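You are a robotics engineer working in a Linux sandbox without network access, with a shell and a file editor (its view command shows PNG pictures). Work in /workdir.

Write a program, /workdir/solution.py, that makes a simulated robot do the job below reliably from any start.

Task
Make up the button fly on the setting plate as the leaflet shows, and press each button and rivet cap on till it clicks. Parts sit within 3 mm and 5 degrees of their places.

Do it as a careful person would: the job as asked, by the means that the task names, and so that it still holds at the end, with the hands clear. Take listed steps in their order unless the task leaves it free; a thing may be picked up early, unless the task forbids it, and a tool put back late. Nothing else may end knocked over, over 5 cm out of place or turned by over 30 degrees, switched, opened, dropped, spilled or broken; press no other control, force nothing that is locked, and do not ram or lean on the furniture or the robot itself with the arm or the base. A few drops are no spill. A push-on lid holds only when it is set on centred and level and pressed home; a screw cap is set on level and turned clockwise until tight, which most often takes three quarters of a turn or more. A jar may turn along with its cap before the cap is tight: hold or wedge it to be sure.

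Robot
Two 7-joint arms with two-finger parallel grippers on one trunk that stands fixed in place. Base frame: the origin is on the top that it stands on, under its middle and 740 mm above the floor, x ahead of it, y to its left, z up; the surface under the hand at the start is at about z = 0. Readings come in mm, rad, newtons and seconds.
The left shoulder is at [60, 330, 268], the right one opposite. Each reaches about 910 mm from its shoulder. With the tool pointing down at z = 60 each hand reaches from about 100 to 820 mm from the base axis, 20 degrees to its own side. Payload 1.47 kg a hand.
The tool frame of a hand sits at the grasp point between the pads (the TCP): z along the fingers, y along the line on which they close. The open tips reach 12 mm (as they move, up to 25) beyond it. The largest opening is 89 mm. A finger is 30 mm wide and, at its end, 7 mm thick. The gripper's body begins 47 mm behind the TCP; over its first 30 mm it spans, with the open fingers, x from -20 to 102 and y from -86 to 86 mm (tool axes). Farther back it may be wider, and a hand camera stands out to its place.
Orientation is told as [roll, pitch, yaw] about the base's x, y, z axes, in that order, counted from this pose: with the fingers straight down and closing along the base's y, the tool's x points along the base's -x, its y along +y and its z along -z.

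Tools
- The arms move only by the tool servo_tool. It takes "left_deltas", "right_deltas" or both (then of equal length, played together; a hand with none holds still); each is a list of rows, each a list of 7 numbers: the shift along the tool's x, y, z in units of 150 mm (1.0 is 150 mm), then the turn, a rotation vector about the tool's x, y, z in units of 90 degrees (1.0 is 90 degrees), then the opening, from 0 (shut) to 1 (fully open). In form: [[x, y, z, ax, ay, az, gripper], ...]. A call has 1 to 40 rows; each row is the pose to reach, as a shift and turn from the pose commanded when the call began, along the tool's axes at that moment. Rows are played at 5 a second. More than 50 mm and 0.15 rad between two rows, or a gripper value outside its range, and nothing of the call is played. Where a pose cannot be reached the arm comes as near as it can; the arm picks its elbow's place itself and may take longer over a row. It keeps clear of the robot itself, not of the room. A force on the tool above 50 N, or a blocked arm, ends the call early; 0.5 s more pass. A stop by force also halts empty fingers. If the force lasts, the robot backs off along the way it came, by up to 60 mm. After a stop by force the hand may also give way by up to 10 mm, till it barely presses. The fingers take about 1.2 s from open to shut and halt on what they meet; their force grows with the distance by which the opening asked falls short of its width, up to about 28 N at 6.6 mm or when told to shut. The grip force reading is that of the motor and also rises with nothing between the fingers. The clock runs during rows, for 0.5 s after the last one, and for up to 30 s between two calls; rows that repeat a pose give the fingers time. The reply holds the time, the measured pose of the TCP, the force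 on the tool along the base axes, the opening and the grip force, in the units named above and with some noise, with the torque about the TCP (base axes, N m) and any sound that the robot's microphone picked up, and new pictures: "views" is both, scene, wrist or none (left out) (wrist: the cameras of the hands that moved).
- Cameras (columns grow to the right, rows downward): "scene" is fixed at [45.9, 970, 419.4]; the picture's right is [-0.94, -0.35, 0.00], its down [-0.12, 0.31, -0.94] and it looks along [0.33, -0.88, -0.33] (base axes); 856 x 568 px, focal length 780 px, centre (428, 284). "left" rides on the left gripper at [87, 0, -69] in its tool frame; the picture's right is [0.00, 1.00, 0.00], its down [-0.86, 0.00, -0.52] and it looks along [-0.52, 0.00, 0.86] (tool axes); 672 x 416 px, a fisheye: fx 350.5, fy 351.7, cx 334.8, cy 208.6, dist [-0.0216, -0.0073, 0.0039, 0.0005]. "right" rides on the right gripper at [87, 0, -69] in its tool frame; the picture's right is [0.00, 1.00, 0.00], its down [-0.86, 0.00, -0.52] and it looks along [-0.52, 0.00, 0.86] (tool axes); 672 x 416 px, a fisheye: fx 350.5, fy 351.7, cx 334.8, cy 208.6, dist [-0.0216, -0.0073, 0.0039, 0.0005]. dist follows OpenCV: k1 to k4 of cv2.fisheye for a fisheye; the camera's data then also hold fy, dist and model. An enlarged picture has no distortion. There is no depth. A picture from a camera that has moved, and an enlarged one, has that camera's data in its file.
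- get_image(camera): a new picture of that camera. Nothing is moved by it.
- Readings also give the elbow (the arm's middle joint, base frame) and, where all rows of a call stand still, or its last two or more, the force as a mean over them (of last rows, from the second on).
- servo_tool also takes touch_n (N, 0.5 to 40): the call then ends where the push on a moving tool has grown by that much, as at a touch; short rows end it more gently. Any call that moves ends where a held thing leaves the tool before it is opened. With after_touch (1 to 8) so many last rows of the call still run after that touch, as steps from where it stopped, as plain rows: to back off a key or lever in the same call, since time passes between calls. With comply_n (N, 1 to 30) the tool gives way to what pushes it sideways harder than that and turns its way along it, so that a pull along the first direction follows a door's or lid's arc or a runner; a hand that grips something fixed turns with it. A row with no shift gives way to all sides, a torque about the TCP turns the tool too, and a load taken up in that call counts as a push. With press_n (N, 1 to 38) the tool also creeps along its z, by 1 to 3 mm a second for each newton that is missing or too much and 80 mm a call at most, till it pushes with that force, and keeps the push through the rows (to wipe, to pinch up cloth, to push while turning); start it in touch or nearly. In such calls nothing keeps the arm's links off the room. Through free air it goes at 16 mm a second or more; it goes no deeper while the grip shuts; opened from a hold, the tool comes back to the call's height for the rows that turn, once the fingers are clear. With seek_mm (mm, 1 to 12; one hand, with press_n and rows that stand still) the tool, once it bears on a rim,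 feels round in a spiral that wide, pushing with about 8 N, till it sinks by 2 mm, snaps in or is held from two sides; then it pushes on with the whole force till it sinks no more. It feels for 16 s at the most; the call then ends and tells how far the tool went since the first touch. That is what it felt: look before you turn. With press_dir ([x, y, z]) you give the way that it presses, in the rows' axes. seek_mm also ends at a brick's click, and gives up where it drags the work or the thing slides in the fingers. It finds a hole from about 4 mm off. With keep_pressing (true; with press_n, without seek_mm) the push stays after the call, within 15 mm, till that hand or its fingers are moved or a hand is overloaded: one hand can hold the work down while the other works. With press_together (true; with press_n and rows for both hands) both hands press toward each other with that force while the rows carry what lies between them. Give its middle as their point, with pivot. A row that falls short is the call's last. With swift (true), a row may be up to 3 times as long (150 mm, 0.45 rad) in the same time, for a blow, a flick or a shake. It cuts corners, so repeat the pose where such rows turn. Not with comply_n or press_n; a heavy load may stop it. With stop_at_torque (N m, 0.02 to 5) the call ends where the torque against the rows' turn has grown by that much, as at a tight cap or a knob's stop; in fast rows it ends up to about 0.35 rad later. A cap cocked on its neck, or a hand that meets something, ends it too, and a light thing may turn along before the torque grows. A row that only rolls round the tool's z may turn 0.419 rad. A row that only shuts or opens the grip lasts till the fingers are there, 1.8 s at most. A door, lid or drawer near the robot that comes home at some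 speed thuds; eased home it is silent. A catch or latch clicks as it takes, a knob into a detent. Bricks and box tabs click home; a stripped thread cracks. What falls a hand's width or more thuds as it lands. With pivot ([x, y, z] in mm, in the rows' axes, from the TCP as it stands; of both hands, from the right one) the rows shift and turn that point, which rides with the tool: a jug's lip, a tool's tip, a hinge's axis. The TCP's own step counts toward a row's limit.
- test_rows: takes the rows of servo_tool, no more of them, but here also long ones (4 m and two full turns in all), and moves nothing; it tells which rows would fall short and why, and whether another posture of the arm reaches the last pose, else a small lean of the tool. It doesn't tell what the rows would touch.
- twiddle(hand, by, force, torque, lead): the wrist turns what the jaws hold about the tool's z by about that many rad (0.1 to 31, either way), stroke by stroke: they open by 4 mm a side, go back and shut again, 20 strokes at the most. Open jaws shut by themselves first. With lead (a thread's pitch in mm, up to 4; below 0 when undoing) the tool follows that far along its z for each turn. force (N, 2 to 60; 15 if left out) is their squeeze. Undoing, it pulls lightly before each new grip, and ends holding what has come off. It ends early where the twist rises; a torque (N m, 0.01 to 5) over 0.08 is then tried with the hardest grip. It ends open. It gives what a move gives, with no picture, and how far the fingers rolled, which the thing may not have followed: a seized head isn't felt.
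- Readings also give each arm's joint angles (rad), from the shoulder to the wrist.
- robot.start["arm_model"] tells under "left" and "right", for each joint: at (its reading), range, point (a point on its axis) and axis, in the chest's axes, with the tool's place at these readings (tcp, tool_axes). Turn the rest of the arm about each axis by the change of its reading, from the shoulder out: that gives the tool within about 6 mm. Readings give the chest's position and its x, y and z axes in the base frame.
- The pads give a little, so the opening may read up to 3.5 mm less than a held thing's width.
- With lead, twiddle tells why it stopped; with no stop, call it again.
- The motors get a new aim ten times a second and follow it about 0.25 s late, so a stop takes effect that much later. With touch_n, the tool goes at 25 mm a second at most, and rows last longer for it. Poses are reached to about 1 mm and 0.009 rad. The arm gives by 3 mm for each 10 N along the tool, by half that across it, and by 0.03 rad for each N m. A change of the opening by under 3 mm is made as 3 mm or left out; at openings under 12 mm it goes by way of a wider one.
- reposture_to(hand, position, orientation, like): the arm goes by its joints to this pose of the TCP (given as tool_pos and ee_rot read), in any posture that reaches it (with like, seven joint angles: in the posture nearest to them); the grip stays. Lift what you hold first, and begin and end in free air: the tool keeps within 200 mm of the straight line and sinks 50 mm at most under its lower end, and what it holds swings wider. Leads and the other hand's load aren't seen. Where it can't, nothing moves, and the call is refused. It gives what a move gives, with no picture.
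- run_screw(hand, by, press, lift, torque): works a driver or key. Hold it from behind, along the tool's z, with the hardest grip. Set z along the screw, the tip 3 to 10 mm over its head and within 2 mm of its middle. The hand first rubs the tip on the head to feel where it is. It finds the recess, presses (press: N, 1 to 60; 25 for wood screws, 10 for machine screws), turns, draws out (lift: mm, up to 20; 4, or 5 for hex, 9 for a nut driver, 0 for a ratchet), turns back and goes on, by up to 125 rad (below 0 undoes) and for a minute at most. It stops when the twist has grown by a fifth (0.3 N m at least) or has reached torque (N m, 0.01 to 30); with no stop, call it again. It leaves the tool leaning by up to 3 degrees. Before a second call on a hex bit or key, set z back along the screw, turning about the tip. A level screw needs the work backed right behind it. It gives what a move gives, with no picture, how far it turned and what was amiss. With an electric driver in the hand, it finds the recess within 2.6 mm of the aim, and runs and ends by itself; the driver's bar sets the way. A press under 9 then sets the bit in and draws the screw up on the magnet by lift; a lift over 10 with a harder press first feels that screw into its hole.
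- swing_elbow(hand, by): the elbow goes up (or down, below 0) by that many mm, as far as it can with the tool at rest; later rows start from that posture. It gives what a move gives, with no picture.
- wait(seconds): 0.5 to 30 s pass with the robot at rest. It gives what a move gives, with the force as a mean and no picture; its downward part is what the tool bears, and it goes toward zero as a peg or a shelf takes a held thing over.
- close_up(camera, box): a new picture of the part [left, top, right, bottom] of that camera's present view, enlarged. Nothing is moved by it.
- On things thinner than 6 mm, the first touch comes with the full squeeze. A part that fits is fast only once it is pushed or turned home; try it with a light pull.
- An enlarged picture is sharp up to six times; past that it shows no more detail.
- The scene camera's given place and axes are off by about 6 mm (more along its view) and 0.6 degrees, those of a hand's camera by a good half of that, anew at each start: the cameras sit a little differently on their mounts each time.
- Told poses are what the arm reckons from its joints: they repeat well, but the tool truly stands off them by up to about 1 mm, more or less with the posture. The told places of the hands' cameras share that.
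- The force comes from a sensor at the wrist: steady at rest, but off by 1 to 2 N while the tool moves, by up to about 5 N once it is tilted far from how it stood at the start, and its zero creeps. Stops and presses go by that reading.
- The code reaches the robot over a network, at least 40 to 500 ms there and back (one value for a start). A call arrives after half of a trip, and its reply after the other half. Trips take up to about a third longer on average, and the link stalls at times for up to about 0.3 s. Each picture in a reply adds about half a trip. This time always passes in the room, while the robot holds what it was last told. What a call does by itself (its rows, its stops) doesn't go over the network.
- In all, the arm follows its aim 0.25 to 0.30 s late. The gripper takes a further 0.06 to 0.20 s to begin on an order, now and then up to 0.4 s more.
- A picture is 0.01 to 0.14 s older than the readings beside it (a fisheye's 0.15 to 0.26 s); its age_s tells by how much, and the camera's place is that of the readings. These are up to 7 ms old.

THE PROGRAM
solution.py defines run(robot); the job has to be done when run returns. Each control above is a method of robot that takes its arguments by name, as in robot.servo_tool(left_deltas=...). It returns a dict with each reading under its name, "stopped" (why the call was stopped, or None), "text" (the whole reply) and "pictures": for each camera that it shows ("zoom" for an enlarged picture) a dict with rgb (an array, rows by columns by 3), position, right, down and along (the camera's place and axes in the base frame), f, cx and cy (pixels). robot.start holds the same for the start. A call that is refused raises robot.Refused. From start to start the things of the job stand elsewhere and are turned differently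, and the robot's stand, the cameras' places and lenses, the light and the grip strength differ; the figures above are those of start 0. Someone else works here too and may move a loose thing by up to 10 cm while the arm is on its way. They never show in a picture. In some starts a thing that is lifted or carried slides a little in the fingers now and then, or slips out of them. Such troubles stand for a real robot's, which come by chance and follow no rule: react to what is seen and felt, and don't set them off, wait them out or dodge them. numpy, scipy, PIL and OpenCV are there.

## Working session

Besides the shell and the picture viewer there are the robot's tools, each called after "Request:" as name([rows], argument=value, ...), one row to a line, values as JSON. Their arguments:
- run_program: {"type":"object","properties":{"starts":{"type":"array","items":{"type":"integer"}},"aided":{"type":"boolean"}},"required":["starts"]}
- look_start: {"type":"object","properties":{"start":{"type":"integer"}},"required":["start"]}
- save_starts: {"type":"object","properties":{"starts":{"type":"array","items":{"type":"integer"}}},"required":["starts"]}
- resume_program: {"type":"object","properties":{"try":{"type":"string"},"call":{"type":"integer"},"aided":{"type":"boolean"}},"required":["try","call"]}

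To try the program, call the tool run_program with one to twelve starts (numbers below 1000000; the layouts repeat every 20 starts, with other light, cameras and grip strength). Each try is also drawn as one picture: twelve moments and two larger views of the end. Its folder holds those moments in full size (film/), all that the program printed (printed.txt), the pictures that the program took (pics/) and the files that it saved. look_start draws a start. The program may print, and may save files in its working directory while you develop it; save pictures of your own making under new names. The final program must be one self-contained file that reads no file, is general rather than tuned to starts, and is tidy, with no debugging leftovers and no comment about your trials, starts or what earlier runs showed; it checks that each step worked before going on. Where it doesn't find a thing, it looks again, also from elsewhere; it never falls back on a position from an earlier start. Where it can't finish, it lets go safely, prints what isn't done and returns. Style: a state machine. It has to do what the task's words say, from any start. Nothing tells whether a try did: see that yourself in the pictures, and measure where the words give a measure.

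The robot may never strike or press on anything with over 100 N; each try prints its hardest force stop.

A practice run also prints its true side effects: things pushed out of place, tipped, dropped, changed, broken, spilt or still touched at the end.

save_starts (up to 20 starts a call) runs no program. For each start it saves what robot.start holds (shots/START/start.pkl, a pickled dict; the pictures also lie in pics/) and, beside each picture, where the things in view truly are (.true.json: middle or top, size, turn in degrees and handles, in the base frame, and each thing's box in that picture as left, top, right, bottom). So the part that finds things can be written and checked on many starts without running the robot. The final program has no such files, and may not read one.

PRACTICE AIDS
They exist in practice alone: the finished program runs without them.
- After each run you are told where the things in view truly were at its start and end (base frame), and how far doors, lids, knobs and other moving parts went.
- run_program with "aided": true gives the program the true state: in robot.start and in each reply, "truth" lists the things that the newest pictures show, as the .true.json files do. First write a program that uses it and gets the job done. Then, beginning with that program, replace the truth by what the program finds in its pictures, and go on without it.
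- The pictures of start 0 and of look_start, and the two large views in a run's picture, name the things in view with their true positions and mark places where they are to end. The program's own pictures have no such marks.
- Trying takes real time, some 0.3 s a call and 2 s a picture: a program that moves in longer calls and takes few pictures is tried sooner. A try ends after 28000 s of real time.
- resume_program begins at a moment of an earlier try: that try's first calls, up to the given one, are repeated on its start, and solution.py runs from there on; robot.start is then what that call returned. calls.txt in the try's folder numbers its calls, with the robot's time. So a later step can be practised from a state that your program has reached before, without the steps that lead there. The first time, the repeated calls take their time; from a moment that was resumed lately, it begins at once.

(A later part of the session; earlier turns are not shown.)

Request:
run_program(starts=[0,1,2,6,7,9,10,18], aided=true)

```text
start 0: the program ran to its end; ended at 670 s after 437 calls; force stops 0; side effects: none; picture: runs/022_start0/film.png
truly, at the start (base frame, mm): button tack middle [195.0, -5.0, 15.0], turned -90.0 degrees; button tack middle [207.0, -40.0, 15.0], turned -90.0 degrees; button tack middle [175.0, 51.0, 15.0], turned 143.0 degrees; button tack middle [160.0, -254.0, 6.0], turned -168.0 degrees; button tack middle [119.0, -88.0, 6.0], turned -116.0 degrees; rivet post middle [442.0, 215.0, 16.0], turned -3.0 degrees; rivet post middle [410.0, 66.0, 16.0], turned 9.0 degrees; denim fly piece middle [349.0, 373.0, 25.0], turned -90.0 degrees; leather patch middle [410.0, -40.0, 23.0], turned 0.0 degrees; jeans button middle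 [260.0, 0.0, 14.0], turned -90.0 degrees; jeans button middle [296.0, -165.0, 14.0], turned -21.0 degrees; jeans button middle [286.0, -44.0, 14.0], turned -25.0 degrees; jeans button middle [368.0, -146.0, 14.0], turned -168.0 degrees; jeans button middle [334.0, -89.0, 14.0], turned -128.0 degrees; rivet cap middle [172.0, 108.0, 13.0], turned 134.0 degrees; rivet cap middle [174.0, -35.0, 13.0], turned 4.0 degrees
truly, at the end (base frame, mm): button tack middle [195.0, -5.0, 15.0], turned -90.0 degrees; button tack middle [207.0, -40.0, 15.0], turned -90.0 degrees; button tack middle [175.0, 51.0, 15.0], turned 143.0 degrees; button tack middle [160.0, -254.0, 6.0], turned -168.0 degrees; button tack middle [119.0, -88.0, 6.0], turned -116.0 degrees; rivet post middle [270.0, 230.0, 26.0], turned -3.0 degrees; rivet post middle [487.0, -6.0, 3.0], turned -14.0 degrees; denim fly piece middle [349.0, 373.0, 25.0], turned -90.0 degrees; leather patch middle [410.0, -40.0, 23.0], turned 0.0 degrees; jeans button middle [260.0, 0.0, 14.0], turned -90.0 degrees; jeans button middle [296.0, -165.0, 14.0], turned -21.0 degrees; jeans button middle [286.0, -44.0, 14.0], turned -25.0 degrees; jeans button middle [368.0, -146.0, 14.0], turned -168.0 degrees; jeans button middle [334.0, -89.0, 14.0], turned -128.0 degrees; rivet cap middle [172.0, 108.0, 13.0], turned 134.0 degrees; rivet cap middle [174.0, -35.0, 13.0], turned 4.0 degrees
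INJECT rivet post [473.  32.  33.]
carry: injected
shove: the fingers met something beside the rivet post
shove: there is no way to take the rivet post or to slide it
shove: there is no way to take the rivet post or to slide it
shove: there is no way to take the rivet post or to slide it
shove: there is no way to take the rivet post or to slide it
shove: there is no way to take the rivet post or to slide it
shove: there is no way to take the rivet post or to slide it
shove: there is no way to take the rivet post or to slide it
shove: there is no way to take the rivet post or to slide it
shove: there is no way to take the rivet post or to slide it
shove: there is no way to take the rivet post or to slide it
shove: there is no way to take the rivet post or to slide it
shove: there is no way to take the rivet post or to slide it
Not fitted: 1 x rivet post, 2 x tack
clock 670 real 1160 views 215

start 1: the program ran to its end; ended at 611 s after 399 calls; force stops 0; side effects: none; picture: runs/022_start1/film.png
truly, at the start (base frame, mm): button tack middle [245.0, -55.0, 15.0], turned -90.0 degrees; button tack middle [257.0, -90.0, 15.0], turned -90.0 degrees; button tack middle [508.0, -137.0, 15.0], turned 1.0 degrees; button tack middle [275.0, -261.0, 6.0], turned 11.0 degrees; button tack middle [252.0, -228.0, 15.0], turned -134.0 degrees; rivet post middle [405.0, -35.0, 16.0], turned -56.0 degrees; rivet post middle [498.0, -7.0, 16.0], turned -24.0 degrees; denim fly piece middle [399.0, 323.0, 25.0], turned -90.0 degrees; leather patch middle [460.0, -90.0, 23.0], turned 0.0 degrees; jeans button middle [310.0, -50.0, 14.0], turned -90.0 degrees; jeans button middle [325.0, -88.0, 14.0], turned -90.0 degrees; jeans button middle [351.0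, -135.0, 14.0], turned 104.0 degrees; jeans button middle [213.0, 29.0, 14.0], turned -95.0 degrees; jeans button middle [310.0, -228.0, 14.0], turned -114.0 degrees; rivet cap middle [473.0, -242.0, 4.0], turned -116.0 degrees; rivet cap middle [390.0, -243.0, 4.0], turned 91.0 degrees
truly, at the end (base frame, mm): button tack middle [245.0, -55.0, 15.0], turned -90.0 degrees; button tack middle [257.0, -90.0, 15.0], turned -90.0 degrees; button tack middle [508.0, -137.0, 15.0], turned 1.0 degrees; button tack middle [275.0, -261.0, 6.0], turned 11.0 degrees; button tack middle [252.0, -228.0, 15.0], turned -134.0 degrees; rivet post middle [320.0, 180.0, 26.0], turned -76.0 degrees; rivet post middle [535.0, 99.0, 3.0], turned 30.0 degrees; denim fly piece middle [399.0, 323.0, 25.0], turned -90.0 degrees; leather patch middle [460.0, -90.0, 23.0], turned 0.0 degrees; jeans button middle [310.0, -50.0, 14.0], turned -90.0 degrees; jeans button middle [325.0, -88.0, 14.0], turned -90.0 degrees; jeans button middle [351.0, -135.0, 14.0], turned 104.0 degrees; jeans button middle [213.0, 29.0, 14.0], turned -95.0 degrees; jeans button middle [310.0, -228.0, 14.0], turned -114.0 degrees; rivet cap middle [473.0, -242.0, 4.0], turned -116.0 degrees; rivet cap middle [390.0, -243.0, 4.0], turned 91.0 degrees
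INJECT rivet post [522.  87.  33.]
carry: injected
shove: the fingers met something beside the rivet post
shove: there is no way to take the rivet post or to slide it
shove: there is no way to take the rivet post or to slide it
shove: there is no way to take the rivet post or to slide it
shove: there is no way to take the rivet post or to slide it
shove: there is no way to take the rivet post or to slide it
shove: there is no way to take the rivet post or to slide it
shove: there is no way to take the rivet post or to slide it
shove: there is no way to take the rivet post or to slide it
shove: there is no way to take the rivet post or to slide it
shove: there is no way to take the rivet post or to slide it
shove: there is no way to take the rivet post or to slide it
shove: there is no way to take the rivet post or to slide it
Not fitted: 1 x rivet post, 2 x tack
clock 611 real 1028 views 178

start 2: the program crashed; ended at 425 s after 208 calls; force stops 0; side effects: bf post0 is still touched; picture: runs/022_start2/film.png
truly, at the start (base frame, mm): button tack middle [195.0, -5.0, 15.0], turned -90.0 degrees; button tack middle [207.0, -40.0, 15.0], turned -90.0 degrees; button tack middle [326.0, -147.0, 15.0], turned 30.0 degrees; button tack middle [193.0, -190.0, 6.0], turned -36.0 degrees; button tack middle [225.0, -190.0, 6.0], turned -66.0 degrees; rivet post middle [391.0, 64.0, 16.0], turned 15.0 degrees; rivet post middle [326.0, 25.0, 16.0], turned -40.0 degrees; denim fly piece middle [349.0, 373.0, 25.0], turned -90.0 degrees; leather patch middle [410.0, -40.0, 23.0], turned 0.0 degrees; jeans button middle [260.0, 0.0, 14.0], turned -90.0 degrees; jeans button middle [171.0, 88.0, 14.0], turned -62.0 degrees; jeans button middle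 [324.0, -98.0, 14.0], turned 17.0 degrees; jeans button middle [451.0, -130.0, 14.0], turned 52.0 degrees; jeans button middle [138.0, -56.0, 5.0], turned 79.0 degrees; rivet cap middle [435.0, -183.0, 6.0], turned 180.0 degrees; rivet cap middle [361.0, -171.0, 13.0], turned 127.0 degrees
truly, at the end (base frame, mm): button tack middle [195.0, -5.0, 15.0], turned -90.0 degrees; button tack middle [207.0, -40.0, 15.0], turned -90.0 degrees; button tack middle [326.0, -147.0, 15.0], turned 30.0 degrees; button tack middle [193.0, -190.0, 6.0], turned -36.0 degrees; button tack middle [225.0, -190.0, 6.0], turned -66.0 degrees; rivet post middle [410.0, 6.0, 57.0], turned -109.0 degrees; rivet post middle [269.0, 231.0, 26.0], turned 10.0 degrees; denim fly piece middle [349.0, 373.0, 25.0], turned -90.0 degrees; leather patch middle [410.0, -43.0, 23.0], turned 1.0 degrees; jeans button middle [260.0, 0.0, 14.0], turned -90.0 degrees; jeans button middle [171.0, 88.0, 14.0], turned -62.0 degrees; jeans button middle [324.0, -98.0, 14.0], turned 17.0 degrees; jeans button middle [451.0, -130.0, 14.0], turned 52.0 degrees; jeans button middle [138.0, -56.0, 5.0], turned 79.0 degrees; rivet cap middle [435.0, -183.0, 6.0], turned 180.0 degrees; rivet cap middle [361.0, -171.0, 13.0], turned 127.0 degrees
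INJECT rivet post [473. 164.  34.]
carry: injected
set_down: something lies where the rivet post was to stand
pick: the fingers met something beside the rivet post
Traceback (most recent call last):
  File "solution.py", line 2237, in run
    job.run()
    ~~~~~~~^^
  File "solution.py", line 1743, in run
    state = state()
  File "solution.py", line 2254, in carry
    elif rng.random() < 0.5: spot = apply(b.homes[PATCH], (rng.uniform(-30, 30), rng.choice([-32, 32]), 12))
                                          ~~~~~~~^^^^^^^
KeyError: <<run_path>.Flat object at 0x7eff3d87d590>

start 6: the program crashed; ended at 504 s after 301 calls; force stops 0; side effects: bf post0 is still touched; picture: runs/022_start6/film.png
truly, at the start (base frame, mm): button tack middle [195.0, -5.0, 15.0], turned -90.0 degrees; button tack middle [207.0, -40.0, 15.0], turned -90.0 degrees; button tack middle [269.0, -174.0, 15.0], turned 10.0 degrees; button tack middle [69.0, -154.0, 6.0], turned 130.0 degrees; button tack middle [123.0, -160.0, 6.0], turned 92.0 degrees; rivet post middle [458.0, 195.0, 16.0], turned 109.0 degrees; rivet post middle [474.0, 13.0, 3.0], turned -103.0 degrees; denim fly piece middle [349.0, 373.0, 25.0], turned -90.0 degrees; leather patch middle [410.0, -40.0, 23.0], turned 0.0 degrees; jeans button middle [260.0, 0.0, 14.0], turned -90.0 degrees; jeans button middle [353.0, -68.0, 14.0], turned 52.0 degrees; jeans button middle [372.0, -111.0, 14.0], turned -98.0 degrees; jeans button middle [424.0, -129.0, 14.0], turned 79.0 degrees; jeans button middle [452.0, -87.0, 14.0], turned -135.0 degrees; rivet cap middle [152.0, -68.0, 4.0], turned -105.0 degrees; rivet cap middle [385.0, -183.0, 6.0], turned -180.0 degrees
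truly, at the end (base frame, mm): button tack middle [195.0, -5.0, 15.0], turned -90.0 degrees; button tack middle [207.0, -40.0, 15.0], turned -90.0 degrees; button tack middle [269.0, -174.0, 15.0], turned 10.0 degrees; button tack middle [69.0, -154.0, 6.0], turned 130.0 degrees; button tack middle [123.0, -160.0, 6.0], turned 92.0 degrees; rivet post middle [341.0, -94.0, 56.0], turned 132.0 degrees; rivet post middle [270.0, 230.0, 26.0], turned -37.0 degrees; denim fly piece middle [349.0, 373.0, 25.0], turned -90.0 degrees; leather patch middle [410.0, -40.0, 23.0], turned 0.0 degrees; jeans button middle [231.0, 5.0, 16.0], turned 127.0 degrees; jeans button middle [356.0, -66.0, 14.0], turned 53.0 degrees; jeans button middle [376.0, -111.0, 14.0], turned -99.0 degrees; jeans button middle [426.0, -128.0, 14.0], turned 77.0 degrees; jeans button middle [452.0, -87.0, 14.0], turned -135.0 degrees; rivet cap middle [152.0, -68.0, 4.0], turned -105.0 degrees; rivet cap middle [385.0, -183.0, 6.0], turned -180.0 degrees
INJECT rivet post [475.  95.  34.]
carry: injected
set_down: something lies where the rivet post was to stand
pick: the fingers met something beside the rivet post
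pick: the fingers met something beside the rivet post
Traceback (most recent call last):
  File "solution.py", line 2237, in run
    job.run()
    ~~~~~~~^^
  File "solution.py", line 1743, in run
    state = state()
  File "solution.py", line 2254, in carry
    elif rng.random() < 0.5: spot = apply(b.homes[PATCH], (rng.uniform(-30, 30), rng.choice([-32, 32]), 12))
                                          ~~~~~~~^^^^^^^
KeyError: <<run_path>.Flat object at 0x7f5b57559590>

start 7: the program crashed; ended at 182 s after 132 calls; force stops 0; side effects: bf post0 is still touched; picture: runs/022_start7/film.png
truly, at the start (base frame, mm): button tack middle [195.0, -5.0, 15.0], turned -90.0 degrees; button tack middle [207.0, -40.0, 15.0], turned -90.0 degrees; button tack middle [147.0, -5.0, 3.0], turned 22.0 degrees; button tack middle [109.0, -90.0, 6.0], turned 95.0 degrees; button tack middle [187.0, -194.0, 6.0], turned 134.0 degrees; rivet post middle [423.0, 193.0, 16.0], turned 45.0 degrees; rivet post middle [377.0, 61.0, 16.0], turned -154.0 degrees; denim fly piece middle [349.0, 373.0, 25.0], turned -90.0 degrees; leather patch middle [410.0, -40.0, 23.0], turned 0.0 degrees; jeans button middle [260.0, 0.0, 14.0], turned -90.0 degrees; jeans button middle [438.0, -96.0, 14.0], turned 119.0 degrees; jeans button middle [304.0, -86.0, 14.0], turned 7.0 degrees; jeans button middle [357.0, -179.0, 14.0], turned 96.0 degrees; jeans button middle [378.0, -87.0, 14.0], turned 110.0 degrees; rivet cap middle [385.0, -148.0, 13.0], turned -13.0 degrees; rivet cap middle [151.0, 63.0, 4.0], turned 27.0 degrees
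truly, at the end (base frame, mm): button tack middle [195.0, -5.0, 15.0], turned -90.0 degrees; button tack middle [207.0, -40.0, 15.0], turned -90.0 degrees; button tack middle [147.0, -5.0, 3.0], turned 22.0 degrees; button tack middle [109.0, -90.0, 6.0], turned 95.0 degrees; button tack middle [187.0, -194.0, 6.0], turned 134.0 degrees; rivet post middle [422.0, 194.0, 57.0], turned 45.0 degrees; rivet post middle [269.0, 231.0, 26.0], turned -129.0 degrees; denim fly piece middle [349.0, 373.0, 25.0], turned -90.0 degrees; leather patch middle [410.0, -40.0, 23.0], turned 0.0 degrees; jeans button middle [260.0, 0.0, 14.0], turned -90.0 degrees; jeans button middle [438.0, -96.0, 14.0], turned 119.0 degrees; jeans button middle [304.0, -86.0, 14.0], turned 7.0 degrees; jeans button middle [357.0, -179.0, 14.0], turned 96.0 degrees; jeans button middle [378.0, -87.0, 14.0], turned 110.0 degrees; rivet cap middle [385.0, -148.0, 13.0], turned -13.0 degrees; rivet cap middle [151.0, 63.0, 4.0], turned 27.0 degrees
INJECT rivet post [475.  -4.  32.]
carry: reposture_to was refused: it found no way there; nothing moved
pick: stopped in row 6 (right hand): the held thing left the tool; the commanded pose is now the measured one
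Traceback (most recent call last):
  File "solution.py", line 2237, in run
    job.run()
    ~~~~~~~^^
  File "solution.py", line 1743, in run
    state = state()
  File "solution.py", line 2254, in carry
    elif rng.random() < 0.5: spot = apply(b.homes[PATCH], (rng.uniform(-30, 30), rng.choice([-32, 32]), 12))
                                          ~~~~~~~^^^^^^^
KeyError: <<run_path>.Flat object at 0x7f3a59d35590>

start 9: the program crashed; ended at 241 s after 155 calls; force stops 0; side effects: bf post1 is still touched; picture: runs/022_start9/film.png
truly, at the start (base frame, mm): button tack middle [245.0, -55.0, 15.0], turned -90.0 degrees; button tack middle [257.0, -90.0, 15.0], turned -90.0 degrees; button tack middle [469.0, -197.0, 15.0], turned -6.0 degrees; button tack middle [281.0, -265.0, 6.0], turned 58.0 degrees; button tack middle [174.0, -182.0, 6.0], turned -147.0 degrees; rivet post middle [521.0, 217.0, 7.0], turned -114.0 degrees; rivet post middle [472.0, 0.0, 16.0], turned 42.0 degrees; denim fly piece middle [400.0, 323.0, 25.0], turned -90.0 degrees; leather patch middle [460.0, -90.0, 23.0], turned 0.0 degrees; jeans button middle [310.0, -50.0, 14.0], turned -90.0 degrees; jeans button middle [370.0, -165.0, 14.0], turned -151.0 degrees; jeans button middle [376.0, -225.0, 14.0], turned -52.0 degrees; jeans button middle [199.0, -79.0, 7.0], turned 48.0 degrees; jeans button middle [302.0, -148.0, 14.0], turned -119.0 degrees; rivet cap middle [349.0, -26.0, 13.0], turned -168.0 degrees; rivet cap middle [479.0, -142.0, 13.0], turned 28.0 degrees
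truly, at the end (base frame, mm): button tack middle [245.0, -55.0, 15.0], turned -90.0 degrees; button tack middle [257.0, -90.0, 15.0], turned -90.0 degrees; button tack middle [469.0, -197.0, 15.0], turned -6.0 degrees; button tack middle [281.0, -265.0, 6.0], turned 58.0 degrees; button tack middle [174.0, -182.0, 6.0], turned -147.0 degrees; rivet post middle [319.0, 180.0, 26.0], turned -147.0 degrees; rivet post middle [457.0, -3.0, 57.0], turned 138.0 degrees; denim fly piece middle [399.0, 323.0, 25.0], turned -90.0 degrees; leather patch middle [460.0, -90.0, 23.0], turned 0.0 degrees; jeans button middle [310.0, -50.0, 14.0], turned -90.0 degrees; jeans button middle [370.0, -165.0, 14.0], turned -151.0 degrees; jeans button middle [376.0, -225.0, 14.0], turned -53.0 degrees; jeans button middle [199.0, -79.0, 7.0], turned 48.0 degrees; jeans button middle [302.0, -148.0, 14.0], turned -119.0 degrees; rivet cap middle [349.0, -26.0, 13.0], turned -168.0 degrees; rivet cap middle [479.0, -142.0, 13.0], turned 28.0 degrees
INJECT rivet post [534. 156.  29.]
carry: injected
Traceback (most recent call last):
  File "solution.py", line 2237, in run
    job.run()
    ~~~~~~~^^
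  File "solution.py", line 1743, in run
    state = state()
  File "solution.py", line 2254, in carry
    elif rng.random() < 0.5: spot = apply(b.homes[PATCH], (rng.uniform(-30, 30), rng.choice([-32, 32]), 12))
                                          ~~~~~~~^^^^^^^
KeyError: <<run_path>.Flat object at 0x7fe0aa751590>

start 10: the program ran to its end; ended at 865 s after 442 calls; force stops 0; side effects: none; picture: runs/022_start10/film.png
truly, at the start (base frame, mm): button tack middle [245.0, -55.0, 15.0], turned -90.0 degrees; button tack middle [257.0, -90.0, 15.0], turned -90.0 degrees; button tack middle [414.0, -132.0, 15.0], turned 133.0 degrees; button tack middle [216.0, -201.0, 15.0], turned 66.0 degrees; button tack middle [143.0, -133.0, 6.0], turned -10.0 degrees; rivet post middle [445.0, 36.0, 16.0], turned 74.0 degrees; rivet post middle [469.0, -5.0, 16.0], turned -26.0 degrees; denim fly piece middle [400.0, 323.0, 25.0], turned -90.0 degrees; leather patch middle [460.0, -90.0, 23.0], turned 0.0 degrees; jeans button middle [310.0, -50.0, 14.0], turned -90.0 degrees; jeans button middle [349.0, -39.0, 14.0], turned -175.0 degrees; jeans button middle [411.0, -245.0, 5.0], turned 174.0 degrees; jeans button middle [457.0, -142.0, 14.0], turned -68.0 degrees; jeans button middle [186.0, -106.0, 5.0], turned 75.0 degrees; rivet cap middle [425.0, -189.0, 13.0], turned 38.0 degrees; rivet cap middle [325.0, -220.0, 13.0], turned 148.0 degrees
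truly, at the end (base frame, mm): button tack middle [245.0, -55.0, 15.0], turned -90.0 degrees; button tack middle [257.0, -90.0, 15.0], turned -90.0 degrees; button tack middle [414.0, -132.0, 15.0], turned 133.0 degrees; button tack middle [216.0, -201.0, 15.0], turned 66.0 degrees; rivet post middle [320.0, 180.0, 26.0], turned 44.0 degrees; rivet post middle [523.0, 71.0, 3.0], turned -21.0 degrees; denim fly piece middle [399.0, 323.0, 25.0], turned -90.0 degrees; leather patch middle [460.0, -90.0, 23.0], turned 0.0 degrees; jeans button middle [310.0, -50.0, 14.0], turned -90.0 degrees; jeans button middle [349.0, -39.0, 14.0], turned -175.0 degrees; jeans button middle [411.0, -245.0, 5.0], turned 174.0 degrees; jeans button middle [457.0, -142.0, 14.0], turned -69.0 degrees; jeans button middle [186.0, -106.0, 5.0], turned 75.0 degrees; rivet cap middle [425.0, -189.0, 13.0], turned 38.0 degrees; rivet cap middle [325.0, -220.0, 13.0], turned 148.0 degrees; small blue jeans middle [399.0, 634.0, 30.0], its own corners (two of the hem, then the upper outer ends) [[392.0, 645.0, 2.0], [316.0, 637.0, 6.0], [296.0, 580.0, 16.0], [393.0, 693.0, 61.0]], the middle of its top edge [402.0, 621.0, 37.0], 22% lying open
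INJECT rivet post [527.  35.  34.]
carry: injected
pick: the fingers met something beside the rivet post
pick: the fingers met something beside the rivet post
pick: the fingers read 0.0 mm on the rivet post
shove: the fingers met something beside the rivet post
shove: the fingers met something beside the rivet post
Not fitted: 1 x rivet post, 2 x tack
clock 865 real 1267 views 156

start 18: the program ran to its end; ended at 633 s after 360 calls; force stops 0; side effects: none; picture: runs/022_start18/film.png
truly, at the start (base frame, mm): button tack middle [245.0, -55.0, 15.0], turned -90.0 degrees; button tack middle [257.0, -90.0, 15.0], turned -90.0 degrees; button tack middle [413.0, -189.0, 15.0], turned 170.0 degrees; button tack middle [219.0, -141.0, 15.0], turned -19.0 degrees; button tack middle [193.0, -298.0, 6.0], turned -119.0 degrees; rivet post middle [443.0, 197.0, 16.0], turned -2.0 degrees; rivet post middle [458.0, 102.0, 16.0], turned -44.0 degrees; denim fly piece middle [400.0, 323.0, 25.0], turned -90.0 degrees; leather patch middle [460.0, -90.0, 23.0], turned 0.0 degrees; jeans button middle [310.0, -50.0, 14.0], turned -90.0 degrees; jeans button middle [355.0, -58.0, 14.0], turned 73.0 degrees; jeans button middle [297.0, -241.0, 5.0], turned 128.0 degrees; jeans button middle [198.0, -73.0, 5.0], turned 88.0 degrees; jeans button middle [260.0, -131.0, 14.0], turned 104.0 degrees; rivet cap middle [494.0, -161.0, 13.0], turned -121.0 degrees; rivet cap middle [514.0, -115.0, 6.0], turned 91.0 degrees
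truly, at the end (base frame, mm): button tack middle [245.0, -55.0, 15.0], turned -90.0 degrees; button tack middle [365.0, 180.0, 25.0], turned -31.0 degrees; button tack middle [365.0, 141.0, 25.0], turned -109.0 degrees; button tack middle [219.0, -141.0, 15.0], turned -18.0 degrees; button tack middle [193.0, -298.0, 6.0], turned -119.0 degrees; rivet post middle [319.0, 180.0, 26.0], turned 78.0 degrees; rivet post middle [278.0, 180.0, 26.0], turned -168.0 degrees; denim fly piece middle [400.0, 323.0, 25.0], turned -90.0 degrees; leather patch middle [460.0, -90.0, 23.0], turned 0.0 degrees; jeans button middle [310.0, -50.0, 14.0], turned -90.0 degrees; jeans button middle [355.0, -58.0, 14.0], turned 73.0 degrees; jeans button middle [297.0, -241.0, 5.0], turned 128.0 degrees; jeans button middle [198.0, -73.0, 5.0], turned 88.0 degrees; jeans button middle [260.0, -131.0, 14.0], turned 104.0 degrees; rivet cap middle [494.0, -161.0, 13.0], turned -121.0 degrees; rivet cap middle [514.0, -115.0, 6.0], turned 91.0 degrees
INJECT rivet post [526.  79.  31.]
carry: injected
carry: stopped (left hand): the held thing left the tool; the commanded pose is now the measured one
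INJECT rivet post [272. 222.  35.]
carry: injected
INJECT tack [524. 221.  33.]
carry: injected
INJECT tack [524. 204.  31.]
carry: injected
The button fly is made up.
clock 632 real 908 views 119
```

```bash
cd /workdir; ls; ls dev dev/src; wc -l dev/src/*; cat dev/build.sh; diff -r dev/src_021 dev/src | head -400
```

```text
__pycache__
dev
pics
runs
shots
solution.py
start0
dev:
ba.py
base.py
build.sh
cal11.pkl
cal4.pkl
e1.py
e13.py
e15.py
e16.py
e17.py
e18.py
e2.py
e3.py
e4.py
e5.py
e6.py
e7.py
ed.py
env.py
kin.py
m1.png
m2.png
m3.png
mont.py
o1.txt
o2.txt
obs.pkl
p0.txt
p1.txt
p2.txt
pic.py
prof.py
replay.py
sph.py
src
src_007
src_008
src_010b
src_012
src_014
src_015
src_016
src_017
src_019
src_021
t_106.py
t_42.py
t_base.py
t_cal.py
t_cal2.py
t_cal3.py
t_den.py
t_ds.py
t_er.py
t_er2.py
t_fg.py
t_fing.py
t_flat.py
t_flat15.py
t_fp.py
t_fs.py
t_fs2.py
t_furn.py
t_gap.py
t_give.py
t_gut.py
t_gut2.py
t_h.py
t_h2.py
t_h3.py
t_hall.py
t_hand.py
t_ids.py
t_leaf.py
t_low.py
t_low2.py
t_mat.py
t_ng.py
t_ng2.py
t_park.py
t_plan.py
t_press.py
t_prof.py
t_rect.py
t_ref.py
t_ref2.py
t_ref3.py
t_reid.py
t_ring.py
t_route.py
t_sd.py
t_seat.py
t_small.py
t_spots.py
t_stuck.py
t_v.py
t_vp.py
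t_wall.py
t_x.py
t_zb.py
t_zb2.py
truth.py

dev/src:
00_head.py
10_shapes.py
20_vision.py
30_bench.py
40_arm.py
50_plan.py
60_find.py
70_job.py
90_debug.py
91_survey.py
92_right.py
93_cal.py
94_drop.py
95_gutter.py
   118 dev/src/00_head.py
   139 dev/src/10_shapes.py
   278 dev/src/20_vision.py
   134 dev/src/30_bench.py
   240 dev/src/40_arm.py
   409 dev/src/50_plan.py
   376 dev/src/60_find.py
   462 dev/src/70_job.py
    82 dev/src/90_debug.py
     5 dev/src/91_survey.py
    18 dev/src/92_right.py
     3 dev/src/93_cal.py
    24 dev/src/94_drop.py
    26 dev/src/95_gutter.py
  2314 total
#!/bin/bash
# usage: build.sh [debug files...]  (no args = final build)
cd /workdir/dev/src
cat 00_head.py 10_shapes.py 20_vision.py 30_bench.py 40_arm.py 50_plan.py 60_find.py 70_job.py "$@" > /workdir/solution.py
python -m py_compile /workdir/solution.py && wc -l /workdir/solution.py
diff -r dev/src_021/50_plan.py dev/src/50_plan.py
7a8
> SKIM = 1.2  # their height over the ground when they slide a part along
267,268c268,269
<     def grip(self, arm, part, direct):
<         """The best way for this arm to take the part, or None."""
---
>     def _holds(self, arm, part, direct):
>         """Tool poses round the part that leave room for the fingers, with widths and costs."""
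280c281
<         poses = (frames[:, None] @ holds).reshape(-1, 4, 4)
---
>         poses, widths = (frames[:, None] @ holds).reshape(-1, 4, 4), np.tile(widths, len(frames))
282,286c283,296
<         costs = np.tile(costs, len(frames)) + 2 * lean + 8 * roll
<         keep = (lean < (25 if direct else 50) * DEGREE) & (roll < 0.35)
<         if not keep.any():
<             return None
<         poses, widths, costs = poses[keep], np.tile(widths, len(frames))[keep], costs[keep]
---
>         steep = (lean < (25 if direct else 50) * DEGREE) & (roll < 0.35)
>         nearby, gaps = solids.near(part.middle, part.shape.radius + 45), np.zeros(len(poses))
>         for width in np.unique(widths):
>             fingers = finger_points(width, opening_for(width))
>             fingers = np.vstack([fingers, fingers[::3] - 14 * UP])
>             for chunk in np.array_split(np.flatnonzero(steep & (widths == width)), 40):
>                 gaps[chunk] = nearby.distance(apply(poses[chunk], fingers)).min(axis=1)
>         costs = np.tile(costs, len(frames)) + 2 * lean + 8 * roll + np.maximum(0, 2.2 - gaps) ** 2
>         keep = (gaps > 0.4) & np.isfinite(costs)
>         return poses[keep], widths[keep], costs[keep]
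> 
>     def _staleness(self, poses):
>         """A cost for each of these tool poses that is like one tried before."""
>         costs = np.zeros(len(poses))
290,303c300
<         rises = HOVER - lowest(poses, finger_points(17, 17)[::6])
<         backs = np.maximum(25, rises / -poses[:, 2, 2])
<         if part.shape in FLATS:
<             backs += 45
<         hovers = poses @ shift(np.outer(-backs, UP))
< 
<         _, samples, like = np.unique(np.rint(100 * poses[:, :3, :3].reshape(-1, 9)).astype(int),
<                                      axis=0, return_index=True, return_inverse=True)
<         efforts = sum(self.reach(arm, stops[samples], solids, opening_for(widths.max()))[1]
<                       for stops in (poses, hovers)) / 2
<         eyes = (hovers[samples] @ arm.mount)[:, :3, 3]
<         efforts += 1.5 * self.bench.supports(part).hide(
<             eyes[:, None], apply(part.pose, part.shape.cloud)).mean(axis=1) ** 0.5
<         costs += efforts[like.ravel()]
---
>         return costs
305,319c302,359
<         nearby, best = solids.near(part.middle, part.shape.radius + 45), None
<         for width in np.unique(widths):
<             fingers = finger_points(width, opening_for(width))
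<             fingers = np.vstack([fingers, fingers[::3] - 14 * UP])
<             order = np.flatnonzero((widths == width) & np.isfinite(costs))
<             order = order[np.argsort(costs[order])]
<             for chunk in np.split(order, np.arange(200, len(order), 200)):
<                 if not len(chunk) or (best and best.cost < costs[chunk[0]]):
<                     break
<                 gaps = nearby.distance(apply(poses[chunk], fingers)).min(axis=1)
<                 totals = np.where(gaps > 0.4, costs[chunk] + np.maximum(0, 2.2 - gaps) ** 2, np.inf)
<                 if totals.min() < (best.cost if best else np.inf):
<                     k = chunk[totals.argmin()]
<                     best = Grip(arm, part, poses[k], hovers[k], width, totals.min())
<         return best
---
>     def grip(self, arm, part, direct):
>         """The best way for this arm to take the part, or None."""
>         poses, widths, costs = self._holds(arm, part, direct)
>         if not len(poses):
>             return None
>         costs += self._staleness(poses)
>         order = np.argsort(costs)  # go on with the best of all, and the best of each orientation
>         _, firsts = np.unique(np.rint(100 * poses[order, :3, :3].reshape(-1, 9)).astype(int),
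>                               axis=0, return_index=True)
>         keep = np.union1d(order[:300], order[firsts])
>         poses, widths, costs = poses[keep], widths[keep], costs[keep]
>         rises = HOVER - lowest(poses, finger_points(17, 17)[::6])
>         backs = np.maximum(25, rises / -poses[:, 2, 2]) + 45 * (part.shape in FLATS)
>         hovers, solids = poses @ shift(np.outer(-backs, UP)), self.obstacles(arm, part)
>         for stops in (poses, hovers):
>             costs += self.reach(arm, stops, solids, opening_for(widths.max()))[1] / 2
>         eyes, cloud = (hovers @ arm.mount)[:, None, :3, 3], apply(part.pose, part.shape.cloud)
>         costs += 1.5 * self.bench.supports(part).hide(eyes, cloud).mean(axis=1) ** 0.5
>         k = costs.argmin()
>         best = Grip(arm, part, poses[k], hovers[k], widths[k], costs[k])
>         return best if np.isfinite(best.cost) else None
> 
>     def _shoves(self, part, stroke, solids):
>         """The poses, with their costs, from which the shut fingertips can make this stroke."""
>         cloud, tips = apply(part.pose, part.shape.cloud) - part.middle, finger_points(0, 0)
>         asides, leans, skews = (a.ravel() for a in
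>                                 np.meshgrid(spread(9, 1.5), spread(0.15, 0.15), full_turn(24)))
>         poses = (shift(np.outer(asides, (0, 1, 0))) @ turn("x", leans) @ turn("z", skews) @ DOWN
>                  @ shift(-finger_reach(0) * UP))
>         behind = apply(poses, tips)[..., 0].max(axis=1) - (cloud @ unit(stroke)).min() + 2.5
>         rises = cloud[:, 2].min() + SKIM - lowest(poses, tips)
>         poses = (shift(part.middle) @ turn("z", np.arctan2(stroke[1], stroke[0]))
>                  @ shift(np.stack([-behind, 0 * behind, rises], axis=1)) @ poses)
>         swept = np.concatenate([apply(poses, tips) + k / 3 * stroke for k in range(4)], axis=1)
>         free = solids.distance(swept).min(axis=1) > 0.8
>         costs = 0.4 * abs(asides) + 10 * abs(leans) + 8 * abs(np.sin(2 * skews))
>         costs += 2 * abs(np.cos(skews)) + self._staleness(poses) / 3
>         return poses[free], costs[free]
> 
>     def shove(self, part):
>         """How to slide a hemmed-in part toward open ground: the arm, the pose above the place
>         where it begins, the pose there, and the stroke."""
>         solids, options = Solids(self.bench.blocks(part)).near(part.middle, 250), []
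>         core = (apply(part.pose, part.shape.cloud) + part.middle) / 2
>         for way, far in itertools.product(circle(8) @ self.bench.mat.pose[:3, :3].T, (15, 45)):
>             poses, costs = self._shoves(part, far * way, solids)
>             track = core[:, None] + np.outer(np.arange(6, far, 3), way)
>             if not len(poses) or solids.distance(track).min() < 0:
>                 continue
>             ground = part.middle + 22 * circle(16)[:, None] + np.outer((20, 45, 100, 200), way)
>             costs += 30 * np.mean(solids.distance(ground) < 0) - far / 10
>             for arm in self.arms:
>                 totals = costs + self.reach(arm, shift(far * way) @ poses, self.obstacles(arm), 0)[1]
>                 cost, pose, hover = self.lowering(arm, poses, arm.load, 0, totals)
>                 options += [(cost, arm, hover, pose, far * way)] if np.isfinite(cost) else []
>         if not options:
>             raise Setback(f"there is no way to take the {part.shape.name} or to slide it")
>         return min(options, key=lambda option: option[0])[1:]
diff -r dev/src_021/70_job.py dev/src/70_job.py
185c185
<         if not self.grip:
---
>         if not self.grip and self.part.shape in FLATS:
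191c191,209
<         return self.approach
---
>         return self.approach if self.grip else self.shove
> 
>     def shove(self):
>         """Slide a part that the fingers can't get round toward open ground, and find it again."""
>         arm, hover, pose, stroke = self.planner.shove(self.part)
>         self.planner.tried.append(pose)
>         arm.move(opening=0)
>         self.planner.travel(arm, hover)
>         arm.descend(pose, (22, 14), 0.6, -3)
>         if (arm.pose - pose)[2, 3] > 2:
>             raise Setback(f"the fingers met something beside the {self.part.shape.name}")
>         skimming = raised(arm.pose, SKIM)
>         arm.move((skimming, 1), hold=2)
>         arm.move((shift(stroke) @ skimming, 2), touch=2 * TOUCH)
>         arm.move((shift(-2 * unit(stroke)) @ arm.aim, 2))
>         self._lift(arm)
>         self.bench.loose.remove(self.part)
>         self.last_seen = self.part.middle + stroke
>         return self.retry
201c219
<         if part.shape is not shape:
---
>         if part.shape is not shape or not self.grip:
Only in dev/src: 95_gutter.py
```

```bash
cd /workdir; ls runs | tail -30; cat dev/src/95_gutter.py 2>/dev/null || cat dev/95_gutter.py
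```

```text
020_start12
020_start17
020_start20
020_start23
020_start3
020_start32
020_start37
020_start5
020_start8
020_start84
021_start101
021_start102
021_start103
021_start104
021_start105
021_start106
021_start107
021_start108
021_start109
021_start110
021_start111
021_start112
022_start0
022_start1
022_start10
022_start18
022_start2
022_start6
022_start7
022_start9

# dev only: drop small parts in tight places, to practise the recovery
_D = collections.Counter(); _carry0 = Job.carry; _seats0 = leaflet_seats
def leaflet_seats():
    s = _seats0(); return [s[5], s[6], s[0], s[1]]
def carry(self):
    arm, shape, b = self.grip.arm, self.part.shape, self.bench
    rng = _S.setdefault('rng', np.random.default_rng(int(abs(b.plate.pose[0, 3]) * 1e6)))
    _D[self.seat] += 1
    if _D[self.seat] > 1: return _carry0(self)
    k = self.seats.index(self.seat)
    for _ in range(30):
        if k != 1:
            foot = apply(b.leaflet.pose, (0, rng.uniform(-200, 100), 0)); edge = apply(b.mat.pose, MAT.high)[0]
            spot = np.array([foot[0] - min((foot[0] - edge) / 2, 18), foot[1], rng.uniform(24, 34)])
        elif rng.random() < 0.5: spot = apply(b.homes[PATCH], (rng.uniform(-30, 30), rng.choice([-32, 32]), 12))
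        else: spot = apply(b.plate.pose, (rng.uniform(-100, 30), 43, 14))
        poses = shift(spot) @ turn('z', full_turn(24)) @ DOWN @ turn('y', rng.uniform(50, 62) * DEGREE) @ shift(-apply(self.in_hand, shape.middle))
        gaps = Solids(b.blocks()).distance(apply(poses, finger_points(3, 16))).min(axis=1)
        cost, pose, hover = self.planner.lowering(arm, poses, arm.load, 16, 5 * rng.random(24) + np.where(gaps > 3, 0, np.inf))
        if np.isfinite(cost): break
    else: return _carry0(self)
    print('INJECT', shape.name, spot.round()); _log('INJECT', shape.name)
    self.planner.travel(arm, hover); arm.move((pose, 5)); arm.move(opening=16); self._lift(arm); self.last_seen = spot
    raise Setback('injected')
Job.carry = carry
```

```bash
cd /workdir; cp runs/021_start101/solution.py solution.py; wc -l solution.py; for s in 0 1 10; do echo "=== $s"; ls runs/022_start$s | head -20; cat runs/022_start$s/printed.txt | cut -c1-200 | head -50; done
```

```text
2098 solution.py
=== 0
calls.txt
events.pkl
film
film.png
log.txt
pics
printed.txt
solution.py
start.pkl
views.pkl
INJECT rivet post [473.  32.  33.]
carry: injected
shove: the fingers met something beside the rivet post
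shove: there is no way to take the rivet post or to slide it
shove: there is no way to take the rivet post or to slide it
shove: there is no way to take the rivet post or to slide it
shove: there is no way to take the rivet post or to slide it
shove: there is no way to take the rivet post or to slide it
shove: there is no way to take the rivet post or to slide it
shove: there is no way to take the rivet post or to slide it
shove: there is no way to take the rivet post or to slide it
shove: there is no way to take the rivet post or to slide it
shove: there is no way to take the rivet post or to slide it
shove: there is no way to take the rivet post or to slide it
shove: there is no way to take the rivet post or to slide it
Not fitted: 1 x rivet post, 2 x tack
clock 670 real 1160 views 215
=== 1
calls.txt
events.pkl
film
film.png
log.txt
pics
printed.txt
solution.py
start.pkl
views.pkl
INJECT rivet post [522.  87.  33.]
carry: injected
shove: the fingers met something beside the rivet post
shove: there is no way to take the rivet post or to slide it
shove: there is no way to take the rivet post or to slide it
shove: there is no way to take the rivet post or to slide it
shove: there is no way to take the rivet post or to slide it
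shove: there is no way to take the rivet post or to slide it
shove: there is no way to take the rivet post or to slide it
shove: there is no way to take the rivet post or to slide it
shove: there is no way to take the rivet post or to slide it
shove: there is no way to take the rivet post or to slide it
shove: there is no way to take the rivet post or to slide it
shove: there is no way to take the rivet post or to slide it
shove: there is no way to take the rivet post or to slide it
Not fitted: 1 x rivet post, 2 x tack
clock 611 real 1028 views 178
=== 10
calls.txt
events.pkl
film
film.png
log.txt
pics
printed.txt
solution.py
start.pkl
views.pkl
INJECT rivet post [527.  35.  34.]
carry: injected
pick: the fingers met something beside the rivet post
pick: the fingers met something beside the rivet post
pick: the fingers read 0.0 mm on the rivet post
shove: the fingers met something beside the rivet post
shove: the fingers met something beside the rivet post
Not fitted: 1 x rivet post, 2 x tack
clock 865 real 1267 views 156
```

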